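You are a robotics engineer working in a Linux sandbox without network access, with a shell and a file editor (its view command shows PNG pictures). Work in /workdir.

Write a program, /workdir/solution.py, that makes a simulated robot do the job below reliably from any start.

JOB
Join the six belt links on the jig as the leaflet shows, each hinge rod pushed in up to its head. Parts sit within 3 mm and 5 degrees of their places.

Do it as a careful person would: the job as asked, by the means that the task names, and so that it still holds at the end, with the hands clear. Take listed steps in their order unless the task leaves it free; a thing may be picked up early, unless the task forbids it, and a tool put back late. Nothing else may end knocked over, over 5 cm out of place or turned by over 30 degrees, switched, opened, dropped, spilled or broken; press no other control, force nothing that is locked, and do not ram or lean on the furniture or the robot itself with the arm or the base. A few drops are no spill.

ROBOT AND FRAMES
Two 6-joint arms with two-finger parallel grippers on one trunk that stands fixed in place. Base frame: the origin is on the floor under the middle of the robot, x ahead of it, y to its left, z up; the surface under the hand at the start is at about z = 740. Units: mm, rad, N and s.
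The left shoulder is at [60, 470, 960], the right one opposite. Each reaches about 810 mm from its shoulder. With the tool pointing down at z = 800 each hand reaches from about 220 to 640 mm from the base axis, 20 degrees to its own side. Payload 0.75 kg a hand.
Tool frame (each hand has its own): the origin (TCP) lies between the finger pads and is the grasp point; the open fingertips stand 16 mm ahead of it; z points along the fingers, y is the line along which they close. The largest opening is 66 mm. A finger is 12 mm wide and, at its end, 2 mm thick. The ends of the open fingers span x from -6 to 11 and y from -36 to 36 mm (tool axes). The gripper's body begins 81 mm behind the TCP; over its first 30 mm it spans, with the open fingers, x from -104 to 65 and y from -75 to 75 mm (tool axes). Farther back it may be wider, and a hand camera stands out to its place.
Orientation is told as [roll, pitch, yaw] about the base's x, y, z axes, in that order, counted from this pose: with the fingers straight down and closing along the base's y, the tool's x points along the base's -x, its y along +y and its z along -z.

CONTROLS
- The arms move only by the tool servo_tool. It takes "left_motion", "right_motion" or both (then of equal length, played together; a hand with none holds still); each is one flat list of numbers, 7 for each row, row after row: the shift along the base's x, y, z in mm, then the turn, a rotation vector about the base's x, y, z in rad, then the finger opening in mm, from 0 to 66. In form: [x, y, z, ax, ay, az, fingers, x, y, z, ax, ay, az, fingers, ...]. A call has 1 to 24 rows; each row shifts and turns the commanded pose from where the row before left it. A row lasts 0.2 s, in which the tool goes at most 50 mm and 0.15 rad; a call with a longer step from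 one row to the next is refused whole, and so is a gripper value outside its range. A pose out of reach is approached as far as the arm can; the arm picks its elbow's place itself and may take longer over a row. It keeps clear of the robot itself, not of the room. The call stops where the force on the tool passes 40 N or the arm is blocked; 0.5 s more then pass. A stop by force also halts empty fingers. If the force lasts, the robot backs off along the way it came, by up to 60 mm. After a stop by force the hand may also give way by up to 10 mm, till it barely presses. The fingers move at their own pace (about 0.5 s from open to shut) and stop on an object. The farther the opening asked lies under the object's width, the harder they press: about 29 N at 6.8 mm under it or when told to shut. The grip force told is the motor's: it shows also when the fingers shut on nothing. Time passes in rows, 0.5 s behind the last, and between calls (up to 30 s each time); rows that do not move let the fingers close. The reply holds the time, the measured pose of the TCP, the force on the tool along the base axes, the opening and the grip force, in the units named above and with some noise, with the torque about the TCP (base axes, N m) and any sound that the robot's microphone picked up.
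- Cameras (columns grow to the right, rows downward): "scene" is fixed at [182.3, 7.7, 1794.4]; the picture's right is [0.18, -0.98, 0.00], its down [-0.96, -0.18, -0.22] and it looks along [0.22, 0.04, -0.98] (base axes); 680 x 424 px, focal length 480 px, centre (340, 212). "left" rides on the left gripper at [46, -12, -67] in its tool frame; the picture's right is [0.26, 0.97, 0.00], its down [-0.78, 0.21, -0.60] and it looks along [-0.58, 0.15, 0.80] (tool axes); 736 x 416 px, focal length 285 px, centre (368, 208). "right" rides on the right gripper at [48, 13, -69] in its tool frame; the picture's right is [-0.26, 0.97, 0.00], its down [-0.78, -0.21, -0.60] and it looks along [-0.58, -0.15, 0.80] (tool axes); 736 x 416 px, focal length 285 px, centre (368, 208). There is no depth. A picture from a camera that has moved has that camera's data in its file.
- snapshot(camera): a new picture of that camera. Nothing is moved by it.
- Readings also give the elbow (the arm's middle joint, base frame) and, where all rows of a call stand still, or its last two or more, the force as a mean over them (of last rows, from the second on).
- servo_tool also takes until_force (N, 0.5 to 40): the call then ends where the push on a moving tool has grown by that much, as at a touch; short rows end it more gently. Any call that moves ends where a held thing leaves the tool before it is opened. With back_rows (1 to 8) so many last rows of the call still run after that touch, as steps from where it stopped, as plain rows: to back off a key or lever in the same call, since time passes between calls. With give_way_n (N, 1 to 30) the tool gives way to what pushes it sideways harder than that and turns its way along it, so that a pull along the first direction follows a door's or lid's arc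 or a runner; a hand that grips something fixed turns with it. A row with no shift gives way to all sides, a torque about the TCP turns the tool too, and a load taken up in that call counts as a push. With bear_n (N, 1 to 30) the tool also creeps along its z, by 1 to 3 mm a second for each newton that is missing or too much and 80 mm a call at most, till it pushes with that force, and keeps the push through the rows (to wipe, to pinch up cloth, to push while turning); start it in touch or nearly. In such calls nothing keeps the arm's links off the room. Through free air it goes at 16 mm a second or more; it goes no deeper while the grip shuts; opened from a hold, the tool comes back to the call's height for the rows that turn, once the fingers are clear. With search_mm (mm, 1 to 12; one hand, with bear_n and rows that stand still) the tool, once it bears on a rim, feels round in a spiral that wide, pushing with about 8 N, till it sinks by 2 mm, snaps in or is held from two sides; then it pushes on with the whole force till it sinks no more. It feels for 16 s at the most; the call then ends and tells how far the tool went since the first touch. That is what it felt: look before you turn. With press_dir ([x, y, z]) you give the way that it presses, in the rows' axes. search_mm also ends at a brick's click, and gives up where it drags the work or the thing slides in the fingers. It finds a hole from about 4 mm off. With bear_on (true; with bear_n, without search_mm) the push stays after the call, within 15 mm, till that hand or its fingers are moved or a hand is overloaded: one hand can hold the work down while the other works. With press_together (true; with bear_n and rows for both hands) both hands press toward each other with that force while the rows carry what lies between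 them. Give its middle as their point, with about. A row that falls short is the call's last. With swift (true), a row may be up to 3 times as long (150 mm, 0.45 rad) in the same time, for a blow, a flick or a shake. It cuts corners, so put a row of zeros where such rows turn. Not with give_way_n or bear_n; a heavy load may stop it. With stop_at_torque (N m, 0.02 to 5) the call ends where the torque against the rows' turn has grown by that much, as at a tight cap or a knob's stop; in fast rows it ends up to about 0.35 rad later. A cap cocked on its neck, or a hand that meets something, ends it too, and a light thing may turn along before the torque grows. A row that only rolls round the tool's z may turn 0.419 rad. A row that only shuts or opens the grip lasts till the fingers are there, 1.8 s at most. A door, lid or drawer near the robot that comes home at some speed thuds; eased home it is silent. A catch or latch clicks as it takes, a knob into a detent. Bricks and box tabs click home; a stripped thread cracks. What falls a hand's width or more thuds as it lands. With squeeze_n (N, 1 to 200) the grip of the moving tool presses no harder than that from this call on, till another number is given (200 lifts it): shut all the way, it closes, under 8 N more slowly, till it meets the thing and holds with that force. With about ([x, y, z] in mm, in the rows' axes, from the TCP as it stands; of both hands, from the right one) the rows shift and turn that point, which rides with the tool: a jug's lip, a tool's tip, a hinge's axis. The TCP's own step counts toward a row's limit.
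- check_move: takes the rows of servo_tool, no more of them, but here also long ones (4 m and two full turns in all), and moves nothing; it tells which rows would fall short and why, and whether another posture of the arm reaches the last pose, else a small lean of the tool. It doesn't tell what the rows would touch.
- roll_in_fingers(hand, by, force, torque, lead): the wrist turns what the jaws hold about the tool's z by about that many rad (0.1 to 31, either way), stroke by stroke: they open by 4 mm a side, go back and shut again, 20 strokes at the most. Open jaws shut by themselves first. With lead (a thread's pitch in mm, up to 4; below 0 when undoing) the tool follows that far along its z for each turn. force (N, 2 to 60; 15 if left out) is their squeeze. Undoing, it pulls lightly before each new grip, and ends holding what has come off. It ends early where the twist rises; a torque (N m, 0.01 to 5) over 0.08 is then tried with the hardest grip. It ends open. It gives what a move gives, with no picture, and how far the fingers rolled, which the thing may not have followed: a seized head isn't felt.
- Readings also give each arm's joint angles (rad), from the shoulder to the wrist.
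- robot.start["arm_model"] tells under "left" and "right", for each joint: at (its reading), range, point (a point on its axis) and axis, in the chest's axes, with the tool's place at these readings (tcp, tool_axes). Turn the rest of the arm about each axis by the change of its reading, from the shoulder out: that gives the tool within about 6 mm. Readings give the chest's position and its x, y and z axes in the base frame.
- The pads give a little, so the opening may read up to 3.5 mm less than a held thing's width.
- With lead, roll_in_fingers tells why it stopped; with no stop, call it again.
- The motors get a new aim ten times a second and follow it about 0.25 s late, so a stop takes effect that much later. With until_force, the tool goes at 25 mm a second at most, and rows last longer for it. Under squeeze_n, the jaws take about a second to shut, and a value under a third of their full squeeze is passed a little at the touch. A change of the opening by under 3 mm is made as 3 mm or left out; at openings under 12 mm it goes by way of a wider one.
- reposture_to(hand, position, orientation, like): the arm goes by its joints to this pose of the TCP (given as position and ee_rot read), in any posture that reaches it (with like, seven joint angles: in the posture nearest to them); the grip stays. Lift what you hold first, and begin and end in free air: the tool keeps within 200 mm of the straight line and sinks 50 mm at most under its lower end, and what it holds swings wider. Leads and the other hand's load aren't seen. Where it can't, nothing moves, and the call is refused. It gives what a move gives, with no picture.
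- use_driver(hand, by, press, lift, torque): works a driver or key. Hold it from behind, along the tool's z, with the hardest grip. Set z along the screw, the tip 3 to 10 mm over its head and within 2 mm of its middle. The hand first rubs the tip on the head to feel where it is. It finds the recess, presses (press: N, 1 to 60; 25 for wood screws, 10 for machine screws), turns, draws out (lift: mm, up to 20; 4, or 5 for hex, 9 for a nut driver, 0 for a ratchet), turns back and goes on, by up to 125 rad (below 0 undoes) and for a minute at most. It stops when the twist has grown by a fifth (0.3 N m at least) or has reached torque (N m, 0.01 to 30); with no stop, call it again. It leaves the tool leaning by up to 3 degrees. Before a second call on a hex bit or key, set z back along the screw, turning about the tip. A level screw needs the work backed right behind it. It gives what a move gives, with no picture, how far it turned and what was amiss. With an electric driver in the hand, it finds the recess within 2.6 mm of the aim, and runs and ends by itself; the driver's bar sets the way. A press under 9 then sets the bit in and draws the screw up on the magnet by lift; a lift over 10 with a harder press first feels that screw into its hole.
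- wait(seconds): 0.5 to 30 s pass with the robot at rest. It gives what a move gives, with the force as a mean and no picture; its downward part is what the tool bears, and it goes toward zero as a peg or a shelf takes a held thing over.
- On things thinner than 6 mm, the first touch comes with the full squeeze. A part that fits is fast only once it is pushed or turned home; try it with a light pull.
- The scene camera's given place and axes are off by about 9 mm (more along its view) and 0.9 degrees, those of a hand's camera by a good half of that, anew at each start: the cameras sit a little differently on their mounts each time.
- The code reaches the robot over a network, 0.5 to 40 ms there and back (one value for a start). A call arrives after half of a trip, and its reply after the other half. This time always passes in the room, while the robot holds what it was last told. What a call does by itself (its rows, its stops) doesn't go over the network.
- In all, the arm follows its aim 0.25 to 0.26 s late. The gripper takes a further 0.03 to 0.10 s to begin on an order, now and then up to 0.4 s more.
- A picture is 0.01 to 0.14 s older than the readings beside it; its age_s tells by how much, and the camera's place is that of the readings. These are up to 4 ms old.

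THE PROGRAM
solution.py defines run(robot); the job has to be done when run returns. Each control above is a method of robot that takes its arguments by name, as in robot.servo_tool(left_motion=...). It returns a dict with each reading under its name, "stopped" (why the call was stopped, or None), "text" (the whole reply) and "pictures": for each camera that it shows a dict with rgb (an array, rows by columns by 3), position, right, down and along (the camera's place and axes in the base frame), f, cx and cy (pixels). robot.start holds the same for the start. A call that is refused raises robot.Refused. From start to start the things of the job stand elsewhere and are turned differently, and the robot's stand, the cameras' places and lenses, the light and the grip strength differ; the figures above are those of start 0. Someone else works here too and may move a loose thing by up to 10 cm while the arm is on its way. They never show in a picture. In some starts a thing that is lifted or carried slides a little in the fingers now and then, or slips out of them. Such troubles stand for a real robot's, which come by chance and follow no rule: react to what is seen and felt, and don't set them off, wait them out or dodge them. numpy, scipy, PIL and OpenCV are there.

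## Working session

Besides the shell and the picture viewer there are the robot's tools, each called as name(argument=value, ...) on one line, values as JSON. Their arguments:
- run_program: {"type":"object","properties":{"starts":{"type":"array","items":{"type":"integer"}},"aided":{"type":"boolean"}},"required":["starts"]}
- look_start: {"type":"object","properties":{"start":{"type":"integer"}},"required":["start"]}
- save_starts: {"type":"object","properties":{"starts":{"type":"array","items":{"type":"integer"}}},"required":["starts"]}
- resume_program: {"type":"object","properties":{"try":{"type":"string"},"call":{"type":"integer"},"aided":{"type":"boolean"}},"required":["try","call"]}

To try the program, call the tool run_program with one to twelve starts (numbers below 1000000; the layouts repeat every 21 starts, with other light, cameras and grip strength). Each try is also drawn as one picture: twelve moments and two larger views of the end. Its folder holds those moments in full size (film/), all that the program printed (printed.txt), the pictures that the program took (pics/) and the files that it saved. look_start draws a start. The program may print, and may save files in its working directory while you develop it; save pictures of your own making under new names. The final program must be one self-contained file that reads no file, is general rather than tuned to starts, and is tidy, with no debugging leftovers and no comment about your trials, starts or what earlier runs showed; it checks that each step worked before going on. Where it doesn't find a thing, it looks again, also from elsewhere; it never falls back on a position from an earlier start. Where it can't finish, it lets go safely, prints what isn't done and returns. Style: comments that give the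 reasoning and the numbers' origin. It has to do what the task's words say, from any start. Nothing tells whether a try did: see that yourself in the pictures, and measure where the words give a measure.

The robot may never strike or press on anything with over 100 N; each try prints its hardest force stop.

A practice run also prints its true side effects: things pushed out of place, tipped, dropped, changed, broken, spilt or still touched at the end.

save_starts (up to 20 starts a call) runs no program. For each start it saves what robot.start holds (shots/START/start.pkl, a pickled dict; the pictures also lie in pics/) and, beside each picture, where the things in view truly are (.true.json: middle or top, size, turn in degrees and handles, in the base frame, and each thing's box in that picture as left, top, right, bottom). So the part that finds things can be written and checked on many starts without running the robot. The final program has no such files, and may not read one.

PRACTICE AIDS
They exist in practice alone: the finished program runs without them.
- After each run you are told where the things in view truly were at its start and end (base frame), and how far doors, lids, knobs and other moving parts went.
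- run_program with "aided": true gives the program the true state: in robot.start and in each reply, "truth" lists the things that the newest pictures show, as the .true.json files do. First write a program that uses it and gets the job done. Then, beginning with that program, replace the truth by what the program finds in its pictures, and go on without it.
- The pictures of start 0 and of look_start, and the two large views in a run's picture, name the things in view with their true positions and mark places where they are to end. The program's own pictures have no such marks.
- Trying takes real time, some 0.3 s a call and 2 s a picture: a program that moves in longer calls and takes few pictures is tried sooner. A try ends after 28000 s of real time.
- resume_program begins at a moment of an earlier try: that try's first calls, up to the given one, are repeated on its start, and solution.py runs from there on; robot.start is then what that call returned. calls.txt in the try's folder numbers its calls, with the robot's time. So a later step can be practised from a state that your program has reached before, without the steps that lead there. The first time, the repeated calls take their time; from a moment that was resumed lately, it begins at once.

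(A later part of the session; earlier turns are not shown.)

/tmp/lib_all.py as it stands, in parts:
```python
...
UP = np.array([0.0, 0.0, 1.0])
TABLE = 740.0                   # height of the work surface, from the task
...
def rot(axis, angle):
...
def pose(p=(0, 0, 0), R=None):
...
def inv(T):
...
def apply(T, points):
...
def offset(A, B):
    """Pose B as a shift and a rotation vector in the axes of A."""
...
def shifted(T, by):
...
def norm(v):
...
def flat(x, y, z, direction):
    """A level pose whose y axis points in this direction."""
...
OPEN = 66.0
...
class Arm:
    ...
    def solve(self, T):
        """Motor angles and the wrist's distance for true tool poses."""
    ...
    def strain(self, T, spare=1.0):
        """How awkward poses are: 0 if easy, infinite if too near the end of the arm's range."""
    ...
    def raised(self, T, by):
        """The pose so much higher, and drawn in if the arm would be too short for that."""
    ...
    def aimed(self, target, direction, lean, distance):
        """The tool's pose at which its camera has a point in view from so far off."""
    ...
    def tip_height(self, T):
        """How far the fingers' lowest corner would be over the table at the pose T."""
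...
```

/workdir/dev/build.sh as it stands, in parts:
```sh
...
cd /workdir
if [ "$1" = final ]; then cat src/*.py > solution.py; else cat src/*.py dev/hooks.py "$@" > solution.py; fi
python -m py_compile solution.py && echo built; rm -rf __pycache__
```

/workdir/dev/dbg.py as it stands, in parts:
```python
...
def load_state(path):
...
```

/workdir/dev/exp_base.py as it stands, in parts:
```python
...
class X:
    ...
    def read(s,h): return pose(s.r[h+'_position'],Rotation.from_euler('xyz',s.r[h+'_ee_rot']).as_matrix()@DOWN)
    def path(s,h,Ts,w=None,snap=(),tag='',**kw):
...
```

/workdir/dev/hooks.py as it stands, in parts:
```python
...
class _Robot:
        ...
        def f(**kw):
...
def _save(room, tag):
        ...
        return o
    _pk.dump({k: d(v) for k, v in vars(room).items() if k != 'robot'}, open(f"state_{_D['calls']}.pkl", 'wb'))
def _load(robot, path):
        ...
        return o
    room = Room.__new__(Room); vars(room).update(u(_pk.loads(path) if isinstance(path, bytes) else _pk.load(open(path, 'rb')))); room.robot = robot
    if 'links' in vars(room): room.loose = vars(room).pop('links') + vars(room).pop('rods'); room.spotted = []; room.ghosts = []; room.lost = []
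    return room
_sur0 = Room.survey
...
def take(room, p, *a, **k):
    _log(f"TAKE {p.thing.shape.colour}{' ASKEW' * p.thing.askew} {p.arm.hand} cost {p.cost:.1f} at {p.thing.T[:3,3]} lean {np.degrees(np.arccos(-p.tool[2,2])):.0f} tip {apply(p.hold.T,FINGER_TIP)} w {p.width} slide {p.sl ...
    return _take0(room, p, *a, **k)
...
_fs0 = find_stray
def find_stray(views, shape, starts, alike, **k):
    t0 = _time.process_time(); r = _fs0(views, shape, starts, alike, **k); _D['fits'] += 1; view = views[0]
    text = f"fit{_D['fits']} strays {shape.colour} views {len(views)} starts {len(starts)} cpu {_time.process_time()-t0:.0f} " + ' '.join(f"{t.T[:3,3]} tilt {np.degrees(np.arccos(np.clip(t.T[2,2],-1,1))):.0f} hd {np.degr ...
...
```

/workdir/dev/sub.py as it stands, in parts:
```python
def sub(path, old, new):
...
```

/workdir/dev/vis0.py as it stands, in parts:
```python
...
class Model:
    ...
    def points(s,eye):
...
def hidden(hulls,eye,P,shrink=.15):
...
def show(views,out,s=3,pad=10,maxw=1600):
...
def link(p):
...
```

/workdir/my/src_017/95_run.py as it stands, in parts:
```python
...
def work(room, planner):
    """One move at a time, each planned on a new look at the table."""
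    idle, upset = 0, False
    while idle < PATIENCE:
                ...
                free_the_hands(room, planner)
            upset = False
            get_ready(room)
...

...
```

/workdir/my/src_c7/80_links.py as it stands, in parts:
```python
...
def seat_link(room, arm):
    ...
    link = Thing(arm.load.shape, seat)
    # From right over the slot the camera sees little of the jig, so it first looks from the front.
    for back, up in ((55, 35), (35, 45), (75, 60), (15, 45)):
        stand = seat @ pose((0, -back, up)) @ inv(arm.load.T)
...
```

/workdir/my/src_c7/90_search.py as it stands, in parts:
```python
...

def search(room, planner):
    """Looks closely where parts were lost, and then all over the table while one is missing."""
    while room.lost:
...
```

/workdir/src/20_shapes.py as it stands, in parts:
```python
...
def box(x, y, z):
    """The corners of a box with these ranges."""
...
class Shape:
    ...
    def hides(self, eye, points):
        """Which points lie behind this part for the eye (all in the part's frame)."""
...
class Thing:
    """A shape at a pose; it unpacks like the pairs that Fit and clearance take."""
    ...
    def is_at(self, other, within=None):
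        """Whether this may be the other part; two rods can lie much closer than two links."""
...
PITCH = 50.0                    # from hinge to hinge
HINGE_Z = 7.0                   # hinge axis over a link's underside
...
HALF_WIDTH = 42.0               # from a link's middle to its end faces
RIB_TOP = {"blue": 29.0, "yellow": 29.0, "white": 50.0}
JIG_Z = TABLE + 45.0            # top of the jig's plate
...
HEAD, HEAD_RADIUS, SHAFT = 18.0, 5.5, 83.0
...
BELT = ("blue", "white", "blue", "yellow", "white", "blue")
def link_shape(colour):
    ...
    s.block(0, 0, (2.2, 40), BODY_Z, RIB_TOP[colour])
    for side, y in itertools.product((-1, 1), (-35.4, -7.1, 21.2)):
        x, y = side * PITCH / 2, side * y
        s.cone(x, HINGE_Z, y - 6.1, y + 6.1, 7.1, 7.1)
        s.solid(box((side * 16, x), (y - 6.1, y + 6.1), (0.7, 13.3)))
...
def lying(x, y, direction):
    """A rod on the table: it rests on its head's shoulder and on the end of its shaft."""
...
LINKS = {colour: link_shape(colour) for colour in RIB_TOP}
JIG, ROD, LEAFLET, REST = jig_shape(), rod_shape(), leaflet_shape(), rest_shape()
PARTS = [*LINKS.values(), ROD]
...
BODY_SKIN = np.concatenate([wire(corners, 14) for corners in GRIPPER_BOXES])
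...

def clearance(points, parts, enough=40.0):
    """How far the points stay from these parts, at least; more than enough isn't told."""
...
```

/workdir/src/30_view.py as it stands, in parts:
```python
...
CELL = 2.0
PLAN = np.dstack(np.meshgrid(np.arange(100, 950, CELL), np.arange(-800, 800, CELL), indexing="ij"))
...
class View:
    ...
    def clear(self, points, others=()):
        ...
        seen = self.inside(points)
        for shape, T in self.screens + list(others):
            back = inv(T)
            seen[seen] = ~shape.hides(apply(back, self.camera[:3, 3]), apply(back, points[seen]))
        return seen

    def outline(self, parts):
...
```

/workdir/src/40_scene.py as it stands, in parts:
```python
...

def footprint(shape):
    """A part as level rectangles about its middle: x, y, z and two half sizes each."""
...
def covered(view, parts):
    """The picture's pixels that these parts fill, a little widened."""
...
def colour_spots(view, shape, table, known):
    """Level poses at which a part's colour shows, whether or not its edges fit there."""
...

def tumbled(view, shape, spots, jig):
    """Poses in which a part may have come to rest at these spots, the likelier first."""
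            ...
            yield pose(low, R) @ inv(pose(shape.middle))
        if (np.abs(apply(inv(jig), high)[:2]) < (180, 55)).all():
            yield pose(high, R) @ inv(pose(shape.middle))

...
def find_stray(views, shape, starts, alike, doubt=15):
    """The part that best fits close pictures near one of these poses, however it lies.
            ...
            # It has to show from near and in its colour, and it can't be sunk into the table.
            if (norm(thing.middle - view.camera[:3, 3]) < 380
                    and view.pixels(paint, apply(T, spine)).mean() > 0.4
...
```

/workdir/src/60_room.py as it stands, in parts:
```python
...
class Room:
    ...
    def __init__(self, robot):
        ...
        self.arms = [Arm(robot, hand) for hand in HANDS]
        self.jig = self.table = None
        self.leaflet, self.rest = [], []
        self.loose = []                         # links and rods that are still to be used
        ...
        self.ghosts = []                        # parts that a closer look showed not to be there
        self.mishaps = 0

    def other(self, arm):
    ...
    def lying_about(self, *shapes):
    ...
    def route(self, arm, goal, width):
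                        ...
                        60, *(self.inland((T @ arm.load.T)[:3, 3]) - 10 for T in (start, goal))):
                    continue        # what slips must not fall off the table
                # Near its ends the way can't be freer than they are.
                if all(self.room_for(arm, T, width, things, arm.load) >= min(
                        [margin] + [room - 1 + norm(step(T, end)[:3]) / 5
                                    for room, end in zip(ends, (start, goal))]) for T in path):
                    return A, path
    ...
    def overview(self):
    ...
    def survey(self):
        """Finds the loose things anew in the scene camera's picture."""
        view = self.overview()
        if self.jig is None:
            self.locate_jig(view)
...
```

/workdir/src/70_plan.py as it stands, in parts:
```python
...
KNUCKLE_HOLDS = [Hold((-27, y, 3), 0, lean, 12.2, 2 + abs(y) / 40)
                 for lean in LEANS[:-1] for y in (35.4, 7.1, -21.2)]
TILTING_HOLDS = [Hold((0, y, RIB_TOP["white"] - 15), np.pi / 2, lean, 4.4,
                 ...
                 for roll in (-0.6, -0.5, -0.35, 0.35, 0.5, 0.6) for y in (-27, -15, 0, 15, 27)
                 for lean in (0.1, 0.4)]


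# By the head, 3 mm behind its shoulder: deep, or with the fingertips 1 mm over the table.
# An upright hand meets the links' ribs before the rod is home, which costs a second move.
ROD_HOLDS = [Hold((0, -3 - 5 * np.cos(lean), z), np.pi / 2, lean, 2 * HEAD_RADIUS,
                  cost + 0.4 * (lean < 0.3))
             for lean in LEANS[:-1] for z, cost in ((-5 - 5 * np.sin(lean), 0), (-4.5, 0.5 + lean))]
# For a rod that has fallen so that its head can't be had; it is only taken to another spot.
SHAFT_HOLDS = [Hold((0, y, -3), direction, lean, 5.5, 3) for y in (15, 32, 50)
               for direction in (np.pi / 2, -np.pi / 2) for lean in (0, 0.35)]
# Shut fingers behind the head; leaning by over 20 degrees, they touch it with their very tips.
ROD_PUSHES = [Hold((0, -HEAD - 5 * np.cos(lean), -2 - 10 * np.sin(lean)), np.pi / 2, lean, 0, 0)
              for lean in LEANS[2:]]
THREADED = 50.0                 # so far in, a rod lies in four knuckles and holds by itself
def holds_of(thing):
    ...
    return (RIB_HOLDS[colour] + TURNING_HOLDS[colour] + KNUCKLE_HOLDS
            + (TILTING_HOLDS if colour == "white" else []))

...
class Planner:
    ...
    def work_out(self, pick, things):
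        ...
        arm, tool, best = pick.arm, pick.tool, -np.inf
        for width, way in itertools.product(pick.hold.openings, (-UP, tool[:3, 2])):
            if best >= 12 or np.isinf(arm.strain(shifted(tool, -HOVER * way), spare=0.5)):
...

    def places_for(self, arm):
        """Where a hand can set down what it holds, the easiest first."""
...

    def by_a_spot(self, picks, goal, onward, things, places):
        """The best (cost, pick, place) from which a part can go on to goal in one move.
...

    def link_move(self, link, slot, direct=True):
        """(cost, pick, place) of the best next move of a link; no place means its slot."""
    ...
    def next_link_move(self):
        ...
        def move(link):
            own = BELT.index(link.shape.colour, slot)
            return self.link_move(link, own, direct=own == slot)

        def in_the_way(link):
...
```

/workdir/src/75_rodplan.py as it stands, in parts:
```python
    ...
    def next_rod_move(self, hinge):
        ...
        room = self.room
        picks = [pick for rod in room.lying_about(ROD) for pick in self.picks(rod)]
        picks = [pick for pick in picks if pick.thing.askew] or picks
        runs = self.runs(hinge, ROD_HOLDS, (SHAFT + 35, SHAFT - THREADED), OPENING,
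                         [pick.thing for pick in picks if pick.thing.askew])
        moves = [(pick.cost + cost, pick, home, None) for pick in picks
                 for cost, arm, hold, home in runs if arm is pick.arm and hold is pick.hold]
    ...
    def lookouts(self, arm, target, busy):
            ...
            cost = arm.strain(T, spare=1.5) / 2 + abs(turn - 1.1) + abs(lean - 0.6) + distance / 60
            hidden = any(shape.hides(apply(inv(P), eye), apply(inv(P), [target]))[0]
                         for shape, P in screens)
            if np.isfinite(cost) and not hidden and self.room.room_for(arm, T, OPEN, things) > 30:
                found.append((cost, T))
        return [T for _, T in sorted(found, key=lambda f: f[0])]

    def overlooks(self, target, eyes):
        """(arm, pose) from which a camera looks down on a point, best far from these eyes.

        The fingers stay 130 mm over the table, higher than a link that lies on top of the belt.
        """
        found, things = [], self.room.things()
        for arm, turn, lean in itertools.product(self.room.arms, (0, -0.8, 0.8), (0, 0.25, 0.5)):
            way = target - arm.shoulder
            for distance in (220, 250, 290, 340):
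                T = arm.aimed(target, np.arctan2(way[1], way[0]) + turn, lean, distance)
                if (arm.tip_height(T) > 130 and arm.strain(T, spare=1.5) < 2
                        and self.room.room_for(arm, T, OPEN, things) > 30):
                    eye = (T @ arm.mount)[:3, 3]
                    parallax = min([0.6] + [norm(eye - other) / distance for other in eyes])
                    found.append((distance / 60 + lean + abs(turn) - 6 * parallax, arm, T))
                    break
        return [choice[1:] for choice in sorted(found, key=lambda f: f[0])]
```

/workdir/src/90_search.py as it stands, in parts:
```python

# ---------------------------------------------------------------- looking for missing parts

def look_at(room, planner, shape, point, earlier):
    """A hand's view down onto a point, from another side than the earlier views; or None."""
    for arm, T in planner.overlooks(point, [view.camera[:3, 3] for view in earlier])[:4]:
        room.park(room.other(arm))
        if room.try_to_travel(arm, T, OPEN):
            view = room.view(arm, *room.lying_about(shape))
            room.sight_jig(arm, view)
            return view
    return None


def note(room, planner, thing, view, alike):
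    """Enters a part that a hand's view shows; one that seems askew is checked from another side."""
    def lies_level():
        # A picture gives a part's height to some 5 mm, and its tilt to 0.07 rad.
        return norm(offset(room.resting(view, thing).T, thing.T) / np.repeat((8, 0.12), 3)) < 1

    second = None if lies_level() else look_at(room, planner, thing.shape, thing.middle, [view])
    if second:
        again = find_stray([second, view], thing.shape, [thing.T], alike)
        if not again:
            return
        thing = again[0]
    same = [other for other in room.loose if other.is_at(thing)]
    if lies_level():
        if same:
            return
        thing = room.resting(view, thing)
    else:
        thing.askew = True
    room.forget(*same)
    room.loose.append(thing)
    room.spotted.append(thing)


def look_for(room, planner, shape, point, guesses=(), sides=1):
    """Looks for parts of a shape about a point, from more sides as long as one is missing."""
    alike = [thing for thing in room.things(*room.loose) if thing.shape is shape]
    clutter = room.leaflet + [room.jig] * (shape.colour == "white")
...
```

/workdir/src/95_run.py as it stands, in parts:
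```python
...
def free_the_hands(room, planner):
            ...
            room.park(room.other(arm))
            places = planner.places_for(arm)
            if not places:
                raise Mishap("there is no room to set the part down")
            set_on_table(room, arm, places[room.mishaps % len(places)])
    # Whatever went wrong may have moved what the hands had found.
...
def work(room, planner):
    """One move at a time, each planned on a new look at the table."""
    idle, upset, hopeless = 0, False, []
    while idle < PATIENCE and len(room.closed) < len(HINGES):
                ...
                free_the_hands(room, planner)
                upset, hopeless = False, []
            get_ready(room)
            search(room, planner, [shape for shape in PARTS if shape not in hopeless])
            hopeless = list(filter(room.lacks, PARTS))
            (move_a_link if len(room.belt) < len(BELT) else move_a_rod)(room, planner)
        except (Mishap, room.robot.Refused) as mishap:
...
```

View /workdir/my/a.png

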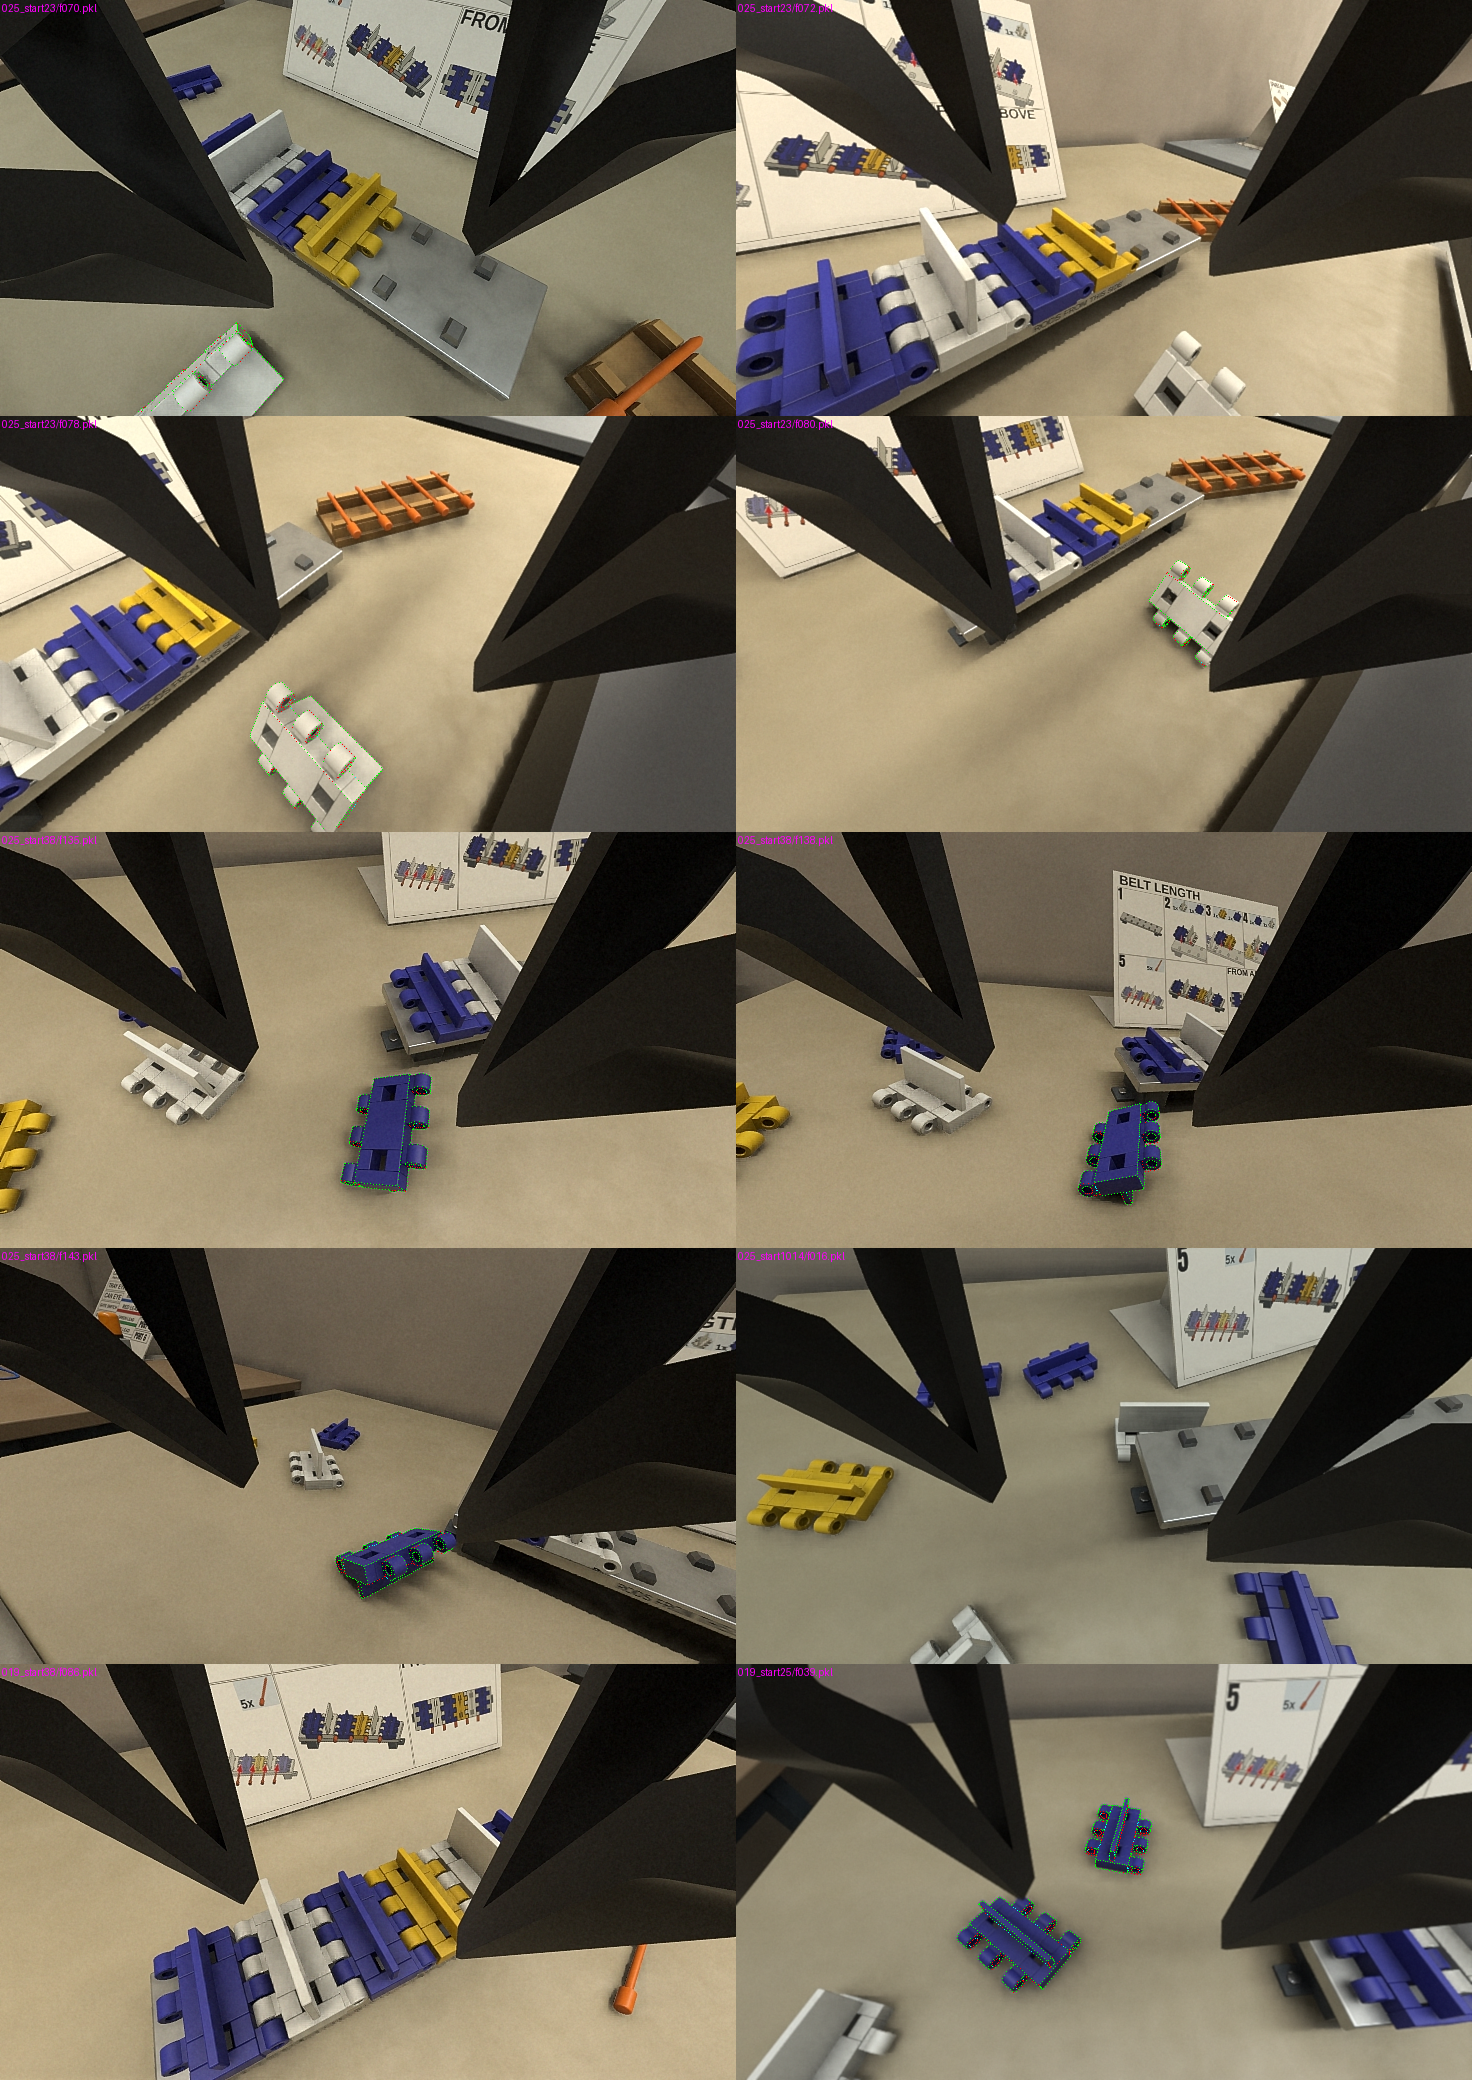

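```bash
cd /workdir; cat > /tmp/e.py <<'EOF'
import sys; sys.path.insert(0,'dev')
from sub import sub
p='src/70_plan.py'
sub(p,'''                 for lean in (0.1, 0.4)]

''','''                 for lean in (0.1, 0.4)]
# For a link that has fallen over: by a knuckle from the side, or by the rib from its end, with
# the camera over or under it. It is let go at a slant, well short of the 78 degrees or more at
# which it would balance on a row of knuckles, and drops upright.
RIGHTING_HOLDS = {
    colour: [Hold((x, y, z - 5 * np.sin(lean)), direction + turn, lean, thickness, 1)
             for x, y, z, direction, thickness in [(-20.5, y, HINGE_Z, 0, 12.2) for y in KNUCKLES]
             + [(0, -29, top - 6, np.pi / 2, 4.4)]
             for angle in np.radians(range(60, 121 if x else 91, 15))
             for turn, lean in ((0, angle), (np.pi, -angle))]
    for colour, top in RIB_TOP.items()}
SLANTS = [("x", 0), ("x", 0.35), ("x", -0.35), ("y", 0.5), ("y", -0.5), ("x", 0.7), ("x", -0.7),
          ("y", 0.8), ("y", -0.8), ("y", 1.05), ("y", -1.05)]
''')
sub(p,"for lean in LEANS[:-1] for y in (35.4, 7.1, -21.2)]","for lean in LEANS[:-1] for y in KNUCKLES]")
sub(p,'''            + (TILTING_HOLDS if colour == "white" else []))''','''            + TILTING_HOLDS * (colour == "white") + RIGHTING_HOLDS[colour] * thing.askew)''')
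sub(p,'''        for width, way in itertools.product(pick.hold.openings, (-UP, tool[:3, 2])):''',
'''        ways = (tool[:3, 2], -UP) if pick.thing.askew else (-UP, tool[:3, 2])
        for width, way in itertools.product(pick.hold.openings, ways):''')
s=open(p).read()
a=s.index("    def places_for(self"); b=s.index("    def by_a_spot(")
s=s[:a]+'''    def places_for(self, arm, tool, load, things):
        """Where a hand that comes from a pose can set down its load, the easiest first."""
        slants = [lying(0, 0, np.pi / 2)] if load.shape is ROD else [
            pose((0, 0, TABLE - (load.shape.skin @ rot(*slant)[2]).min()), rot(*slant))
            for slant in SLANTS]
        slants = [T for T in slants if arm.tip_height(T @ inv(load.T)) > -4
                  and apply(T @ inv(load.T), BODY_SKIN)[:, 2].min() > TABLE + 15]
        spots = np.array([flat(*p, 0, a) for p in self.spots(things)
                          for a in np.arange(12) * np.pi / 6])
        for slant in slants:
            tools = pose(5 * UP) @ spots @ slant @ inv(load.T)
            costs = (arm.strain(tools) + np.abs(arm.solve(tools)[0] - arm.solve(tool)[0]).max(1)
                     + np.linalg.norm(tools[:, :2, 3] - tool[:2, 3], axis=1) / 100)
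            for k in np.argsort(costs)[:min(np.isfinite(costs).sum(), 300)]:
                if (clearance(apply(spots[k] @ slant, load.shape.skin), things) > 20
                        and self.setting(arm, tools[k], things) < 4):
                    yield spots[k] @ slant

    def rescue(self, thing):
        """(cost, pick, place) for a part that lies askew: it is first set on the table."""
        for pick in self.picks(thing):
            load = Thing(thing.shape, inv(pick.hold.T))
            for place in self.places_for(pick.arm, pick.tool, load, self.room.things(thing)):
                return pick.cost, pick, place
        return np.inf, None, None

'''+s[b:]
open(p,'w').write(s)
sub(p,'''            own = BELT.index(link.shape.colour, slot)
            return self.link_move(link, own, direct=own == slot)
''','''            own = BELT.index(link.shape.colour, slot)
            return self.rescue(link) if link.askew else self.link_move(link, own, own == slot)
''')
sub(p,"def link_move(self, link, slot, direct=True):","def link_move(self, link, slot, direct):")
p='src/20_shapes.py'
sub(p,'''RIB_TOP = {''','''KNUCKLES = (35.4, 7.1, -21.2)   # where they are along the hinge on the side toward -x
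RIB_TOP = {''')
sub(p,'''    for side, y in itertools.product((-1, 1), (-35.4, -7.1, 21.2)):
        x, y = side * PITCH / 2, side * y
''','''    for side, y in itertools.product((-1, 1), KNUCKLES):
        x, y = side * PITCH / 2, -side * y
''')
p='src/75_rodplan.py'
sub(p,'''        picks = [pick for rod in room.lying_about(ROD) for pick in self.picks(rod)]
        picks = [pick for pick in picks if pick.thing.askew] or picks
        runs = self.runs(hinge, ROD_HOLDS, (SHAFT + 35, SHAFT - THREADED), OPENING,
                         [pick.thing for pick in picks if pick.thing.askew])
''','''        for _, pick, place in (self.rescue(rod) for rod in room.lying_about(ROD) if rod.askew):
            if pick:
                return pick, None, place
        picks = [pick for rod in room.lying_about(ROD) if not rod.askew for pick in self.picks(rod)]
        runs = self.runs(hinge, ROD_HOLDS, (SHAFT + 35, SHAFT - THREADED), OPENING, [])
''')
s=open(p).read()
s=s[:s.index("    def overlooks(self")]+'''    def overlooks(self, target, eyes):
        """(arm, pose) from which a camera looks down on a point, best far from these eyes.

        The fingers stay 130 mm over the table, higher than a link that lies on top of the belt.
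        """
        found, things = [], self.room.things()
        around = target + box((-25, 0, 25), (-25, 0, 25), [0])
        for arm, turn, lean in itertools.product(self.room.arms, (0, -0.7, 0.7, -1.4, 1.4),
                                                 (-0.25, 0, 0.25, 0.5)):
            way = target - arm.shoulder
            for distance in (220, 250, 290, 340):
                T = arm.aimed(target, np.arctan2(way[1], way[0]) + turn, lean, distance)
                if (arm.tip_height(T) > 130 and arm.strain(T, spare=1.5) < 2
                        and self.room.room_for(arm, T, OPEN, things) > 30):
                    eye = (T @ arm.mount)[:3, 3]
                    parallax = min([0.6] + [norm(eye - other) / distance for other in eyes])
                    cost = distance / 60 + abs(lean) + abs(turn) / 2 - 6 * parallax
                    found.append((cost + 6 * hidden(eye, around, things).mean(), arm, T))
                    break
        return [choice[1:] for choice in sorted(found, key=lambda f: f[0])]

'''
open(p,'w').write(s)
sub(p,'''            hidden = any(shape.hides(apply(inv(P), eye), apply(inv(P), [target]))[0]
                         for shape, P in screens)
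            if np.isfinite(cost) and not hidden and self.room.room_for(arm, T, OPEN, things) > 30:
''','''            if (np.isfinite(cost) and not hidden(eye, target[None], screens)[0]
                    and self.room.room_for(arm, T, OPEN, things) > 30):
''')
sub('src/20_shapes.py','''def clearance(points''','''def hidden(eye, points, parts):
    """Which points lie behind any of these parts for the eye."""
    behind = np.zeros(len(points), bool)
    for shape, T in parts:
        behind[~behind] = shape.hides(apply(inv(T), eye), apply(inv(T), points[~behind]))
    return behind


def clearance(points''')
sub('src/30_view.py','''        for shape, T in self.screens + list(others):
            back = inv(T)
            seen[seen] = ~shape.hides(apply(back, self.camera[:3, 3]), apply(back, points[seen]))
        return seen
''','''        seen[seen] = ~hidden(self.camera[:3, 3], points[seen], self.screens + list(others))
        return seen
''')
sub('src/40_scene.py','''        if (np.abs(apply(inv(jig), high)[:2]) < (180, 55)).all():
''','''        if over_jig(jig, high):
''')
sub('src/40_scene.py','''def tumbled(''','''def over_jig(jig, point):
    return (np.abs(apply(inv(jig), point)[:2]) < (180, 55)).all()


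def tumbled(''')

open('src/90_search.py','w').write('''
# ---------------------------------------------------------------- looking for missing parts

def look_at(room, planner, shape, point, eyes):
    """A hand's view down onto a point, from another side than these eyes'; or None."""
    for arm, T in planner.overlooks(point, eyes)[:4]:
        room.park(room.other(arm))
        if room.try_to_travel(arm, T, OPEN):
            view = room.view(arm, *room.lying_about(shape))
            room.sight_jig(arm, view)
            eyes.append(view.camera[:3, 3])
            return view
    return None


def note(room, planner, thing, view, placed):
    """Enters a part that a hand's view shows; if it seems askew, a second view has to agree."""
    def lies_level():
        # A picture gives a part's height to some 5 mm, and its tilt to 0.07 rad.
        return norm(offset(room.resting(view, thing).T, thing.T) / np.repeat((8, 0.12), 3)) < 1

    if not lies_level():
        second = look_at(room, planner, thing.shape, thing.middle, [view.camera[:3, 3]])
        again = find_stray([second, view], thing.shape, [thing.T], placed) if second else [thing]
        if not again:
            return
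        thing = again[0]
    same = [other for other in room.loose if other.is_at(thing)]
    if lies_level() and same:
        return
    thing = room.resting(view, thing) if lies_level() else Thing(*thing, askew=True)
    room.forget(*same)
    room.loose.append(thing)
    room.spotted.append(thing)


def look_alikes(room, view, shape, things):
    """The pixels that have the colour of a shape for these things, the leaflet or the jig."""
    return covered(view, [thing for thing in things if thing.shape is shape] + room.leaflet
                   + [room.jig] * (shape.colour == "white"))


def look_for(room, planner, shape, point, eyes):
    """Looks for parts of a shape about a point: level ones, and if one is missing, any."""
    on_jig = over_jig(room.jig.T, point)
    point = np.r_[point[:2], (JIG_Z if on_jig else TABLE) + 15]
    view = look_at(room, planner, shape, point, eyes)
    if view is None:
        return
    placed, found = [thing for thing in room.things(*room.loose) if thing.shape is shape], []
    for level in room.level_parts(view, shape, look_alikes(room, view, shape, placed)):
        found += find_stray([view], shape, [level.T], placed + found, doubt=4)
    for thing in found:
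        note(room, planner, thing, view, placed)
    if room.lacks(shape):
        known = placed + found + room.lying_about(shape)
        spots = colour_spots(view, shape, room.table, look_alikes(room, view, shape, known))
        # On the jig or the belt, a part may not stand out by its colour.
        spots = [T for T in spots if norm(T[:3, 3] - eyes[-1]) < NEAR] + [pose(point)] * int(on_jig)
        for thing in find_stray([view], shape, tumbled(view, shape, spots, room.jig.T), known):
            note(room, planner, thing, view, placed)


def check_lost(room, planner, lost, eyes):
    """Looks closely at the place of a mishap, whatever the scene camera makes of it."""
    doubtful = [thing for thing in room.loose if thing.is_at(lost, 70)]
    room.forget(*doubtful)
    look_for(room, planner, lost.shape, lost.middle, eyes)
    room.ghosts += [thing for thing in doubtful if not any(map(thing.is_at, room.loose))]


def hiding_places(room, shape, lost):
    """Where to look for a missing part, the likeliest first; each time from another side."""
    known = look_alikes(room, room.scene, shape, room.things())
    hints = ([T[:3, 3] for T in colour_spots(room.scene, shape, room.table, known)]
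             + [thing.middle for thing in lost if thing.shape is shape])
    behind_jig = list(apply(room.jig.T, box((-140, 0, 140), [75], [0])))
    # From where the hand looks, its camera shows some 200 mm square of the table well.
    grid = (slice(None, None, int(180 / CELL)),) * 2
    table = [np.r_[p, TABLE] for p in PLAN[grid][room.table[grid] > 0]]
    return (2 * hints + behind_jig + hints
            + sorted(table, key=lambda p: norm(p - room.jig.T[:3, 3])))


def search(room, planner):
    """Looks where parts were lost, and then for any that the scene camera doesn't show."""
    lost, eyes = list(room.lost), []
    for k, thing in enumerate(lost):
        room.searches[thing.shape.colour] = 0
        if not any(thing.is_at(other, 70) for other in lost[:k]):
            check_lost(room, planner, thing, eyes)
    wanted = ROD if len(room.belt) == len(BELT) else LINKS[BELT[len(room.belt)]]
    for shape in filter(room.lacks, PARTS):
        # A search in vain is repeated only when the job can't go on without the part.
        if room.searches[shape.colour] < (1 if shape is not wanted or room.lying_about(shape) else 2):
            for point in hiding_places(room, shape, lost):
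                if room.lacks(shape):
                    look_for(room, planner, shape, point, eyes)
            room.searches[shape.colour] += room.lacks(shape)
    room.lost = []
    room.park(*room.arms)

''')
p='src/40_scene.py'
sub(p,"view.camera[:3, 3]) < 380","view.camera[:3, 3]) < NEAR")
sub(p,'''def footprint(shape):''','''NEAR = 380.0        # farther from a hand's camera, a rod's shaft is under four pixels wide


def footprint(shape):''')
p='src/60_room.py'
sub(p,"        self.jig = self.table = None\n","        self.scene = self.jig = self.table = None\n")
sub(p,"        self.mishaps = 0\n","        self.searches = {shape.colour: 0 for shape in PARTS}        # those in vain\n        self.mishaps = 0\n")
sub(p,"        view = self.overview()\n        if self.jig is None:","        self.scene = view = self.overview()\n        if self.jig is None:")
sub(p,'''                    continue        # what slips must not fall off the table
''','''                    continue        # what slips must not fall off the table
                if arm.load and min(apply(T @ arm.load.T, arm.load.shape.skin)[:, 2].min()
                                    for T in path) < TABLE + 10:
                    continue
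''')
p='src/95_run.py'
sub(p,'''            search(room, planner, [shape for shape in PARTS if shape not in hopeless])
            hopeless = list(filter(room.lacks, PARTS))
''','''            search(room, planner)
''')
sub(p,"    idle, upset, hopeless = 0, False, []","    idle, upset = 0, False")
sub(p,"                upset, hopeless = False, []","                upset = False")
sub(p,'''            places = planner.places_for(arm)
''','''            places = planner.places_for(arm, arm.tool, arm.load, room.things())
            places = list(itertools.islice(places, 9))
''')
sub(p,"places[room.mishaps % len(places)])","places[4 * room.mishaps % len(places)])")
sub('src/80_links.py',"for back, up in ((55, 35), (35, 45), (75, 60), (15, 45)):","for back, up in ((88, 30), (55, 35), (35, 45), (75, 60), (15, 45)):")
sub('src/80_links.py','''so it first looks from the front.
''','''so it first looks from the front;
    # best from where the link is clear of the plate, whose edge would overturn it if it slipped.
''')
s=open('dev/hooks.py').read()
s=s.replace("""for k, v in vars(room).items() if k != 'robot'}, open""","""for k, v in vars(room).items() if k not in ('robot', 'scene')}, open""")
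s=s.replace("    t0 = _time.process_time(); r = _fs0(","    starts = list(starts); t0 = _time.process_time(); r = _fs0(")
s=s.replace("np.arccos(-p.tool[2,2])","np.arccos(np.clip(-p.tool[2,2],-1,1))")
s=s.replace("room.robot = robot\n","room.robot = robot\n    vars(room).setdefault('searches', {s.colour: 0 for s in PARTS})\n")
open('dev/hooks.py','w').write(s)
EOF
python /tmp/e.py; cat > /tmp/r.py <<'EOF'
import sys; sys.path.insert(0,'dev')
from dbg import *
rng=np.random.default_rng(0)
for run,st in (('025_start23',271),('025_start38',356),('025_start1014',264)):
    room=load_state(f'runs/{run}/state_{st}.pkl'); P=Planner(room); base=list(room.loose)
    for k in range(14):
        c=['blue','white'][k%2]; shape=LINKS[c]
        tilt=rot('y',2.2 if c=='white' else 2.6) if k<12 else rot('x',np.pi/2)
        while True:
            R=rot('z',rng.uniform(0,6.28))@tilt
            p=apply(room.jig.T,(rng.uniform(-330,200),rng.uniform(-170,150),0)); p[2]=TABLE-(shape.skin@R[2]).min()-2
            t=Thing(shape,pose(p,R),True)
            if clearance(apply(t.T,shape.skin),room.things())>3: break
        room.loose=base+[t]; t0=time.time(); cost,pick,place=P.rescue(t); room.loose=base
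        txt=f'{run} {c} {(p-room.jig.T[:3,3])[:2].round()} hd {np.degrees(np.arctan2(R[1,1],R[0,1])):.0f} cost {cost:.1f} {time.time()-t0:.1f}s'
        if pick:
            tool=place@pick.hold.T; arm=pick.arm
            txt+=f' {arm.hand} thick {pick.hold.thickness} lean {np.degrees(np.arccos(-pick.tool[2,2])):.0f} -> {np.degrees(np.arccos(-tool[2,2])):.0f} slant {np.degrees(np.arccos(place[2,2])):.0f} move {norm(place[:2,3]-p[:2]):.0f} slide {norm(pick.slide):.0f}'
            a0=arm.angles; arm.angles=arm.solve(arm.raised(shifted(pick.tool,pick.slide),28))[0]; arm.load=Thing(shape,inv(pick.hold.T))
            r=room.route(arm,shifted(tool,35*UP),pick.hold.thickness); txt+=f' route {r and len(r[1])}'
            arm.angles=a0; arm.load=None
        print(txt,flush=True)
EOF
python /tmp/r.py
```

```text
025_start23 blue [-156.  188.] hd -41 cost 5.9 0.8s right thick 12.2 lean 44 -> 45 slant 60 move 48 slide 0 route None
025_start23 white [ 121. -102.] hd 96 cost inf 0.0s
025_start23 blue [-170. -101.] hd 66 cost 2.6 0.4s right thick 12.2 lean 29 -> 60 slant 60 move 44 slide 0 route 18
025_start23 white [-160.  107.] hd -162 cost 2.6 0.4s left thick 12.2 lean 6 -> 60 slant 60 move 35 slide 0 route 11
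025_start23 blue [ 38. -34.] hd 83 cost inf 0.0s
025_start23 white [-126.  125.] hd -22 cost 1.9 0.6s left thick 12.2 lean 51 -> 46 slant 29 move 63 slide 0 route 17
025_start23 blue [ 128. -142.] hd -95 cost 2.6 0.4s right thick 12.2 lean 29 -> 60 slant 60 move 20 slide 0 route 16
025_start23 white [  81. -112.] hd 120 cost inf 0.0s
025_start23 blue [-152. -134.] hd 176 cost 2.6 0.6s left thick 12.2 lean 29 -> 60 slant 60 move 57 slide 0 route None
025_start23 white [-24. 251.] hd -149 cost 1.9 0.5s left thick 12.2 lean 51 -> 46 slant 29 move 84 slide 0 route 37
025_start23 blue [-152.  209.] hd 17 cost 2.4 0.4s left thick 12.2 lean 44 -> 59 slant 46 move 67 slide 0 route 19
025_start23 white [-139.  226.] hd -124 cost 2.6 0.3s left thick 12.2 lean 6 -> 60 slant 60 move 20 slide 0 route 18
025_start23 blue [127.  -4.] hd 128 cost inf 0.0s
025_start23 white [148.   0.] hd -117 cost inf 0.0s
025_start38 blue [73. 86.] hd 71 cost inf 0.0s
025_start38 white [82. 49.] hd -91 cost 5.0 0.8s left thick 12.2 lean 6 -> 60 slant 60 move 24 slide 20 route 19
025_start38 blue [ 65. 269.] hd 65 cost inf 0.0s
025_start38 white [-166. -182.] hd 64 cost 2.1 0.6s right thick 12.2 lean 36 -> 61 slant 29 move 67 slide 0 route 17
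025_start38 blue [ 135. -191.] hd 41 cost inf 0.0s
025_start38 white [ 114. -186.] hd 144 cost inf 0.0s
025_start38 blue [-95.  76.] hd 26 cost 3.0 0.3s left thick 12.2 lean 29 -> 60 slant 60 move 16 slide 10 route 20
025_start38 white [128.  95.] hd -76 cost 2.4 0.6s left thick 12.2 lean 21 -> 59 slant 46 move 33 slide 0 route 19
025_start38 blue [-165.  -50.] hd 100 cost 2.6 0.4s left thick 12.2 lean 29 -> 60 slant 60 move 55 slide 0 route 16
025_start38 white [128.  57.] hd 3 cost inf 0.0s
025_start38 blue [-149. -115.] hd 114 cost 2.6 0.3s left thick 12.2 lean 29 -> 60 slant 60 move 43 slide 0 route 17
025_start38 white [140. 101.] hd -146 cost 1.9 0.6s left thick 12.2 lean 51 -> 46 slant 29 move 75 slide 0 route 20
025_start38 blue [-78.  33.] hd 21 cost 0.4 1.4s left thick 4.4 lean 49 -> 41 slant 0 move 67 slide 0 route 15
025_start38 white [-124. -119.] hd -56 cost 2.8 0.8s right thick 4.4 lean 0 -> 70 slant 20 move 77 slide 0 route 12
025_start1014 blue [ 96. 109.] hd 26 cost inf 0.0s
025_start1014 white [-144.  137.] hd 94 cost 2.4 0.5s left thick 12.2 lean 21 -> 59 slant 46 move 81 slide 0 route 22
025_start1014 blue [108. 262.] hd 70 cost inf 0.0s
025_start1014 white [  77. -188.] hd -94 cost 2.5 0.7s right thick 12.2 lean 36 -> 61 slant 29 move 40 slide 10 route 18
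025_start1014 blue [107. 187.] hd -159 cost 2.4 0.4s left thick 12.2 lean 44 -> 59 slant 46 move 122 slide 0 route 19
025_start1014 white [-111.  163.] hd 88 cost 2.4 0.5s left thick 12.2 lean 21 -> 59 slant 46 move 105 slide 0 route 18
025_start1014 blue [  69. -161.] hd 75 cost inf 0.0s
025_start1014 white [-124.  199.] hd 40 cost 2.4 0.5s left thick 12.2 lean 21 -> 59 slant 46 move 6 slide 0 route 16
025_start1014 blue [-117.  -48.] hd -29 cost 2.7 0.3s left thick 12.2 lean 29 -> 60 slant 60 move 34 slide 0 route 19
025_start1014 white [ -1. 227.] hd -62 cost 1.9 0.6s left thick 12.2 lean 51 -> 46 slant 29 move 110 slide 0 route 20
025_start1014 blue [ 79. 326.] hd -64 cost 2.4 0.4s left thick 12.2 lean 44 -> 59 slant 46 move 94 slide 0 route 20
025_start1014 white [-108.  -26.] hd 157 cost 2.4 0.5s left thick 12.2 lean 21 -> 59 slant 46 move 44 slide 0 route 17
025_start1014 blue [-149.  125.] hd 154 cost 1.6 0.4s left thick 4.4 lean 30 -> 40 slant 20 move 28 slide 0 route 15
025_start1014 white [122.  79.] hd 44 cost 3.1 0.5s left thick 4.4 lean 30 -> 60 slant 0 move 55 slide 10 route 27
```

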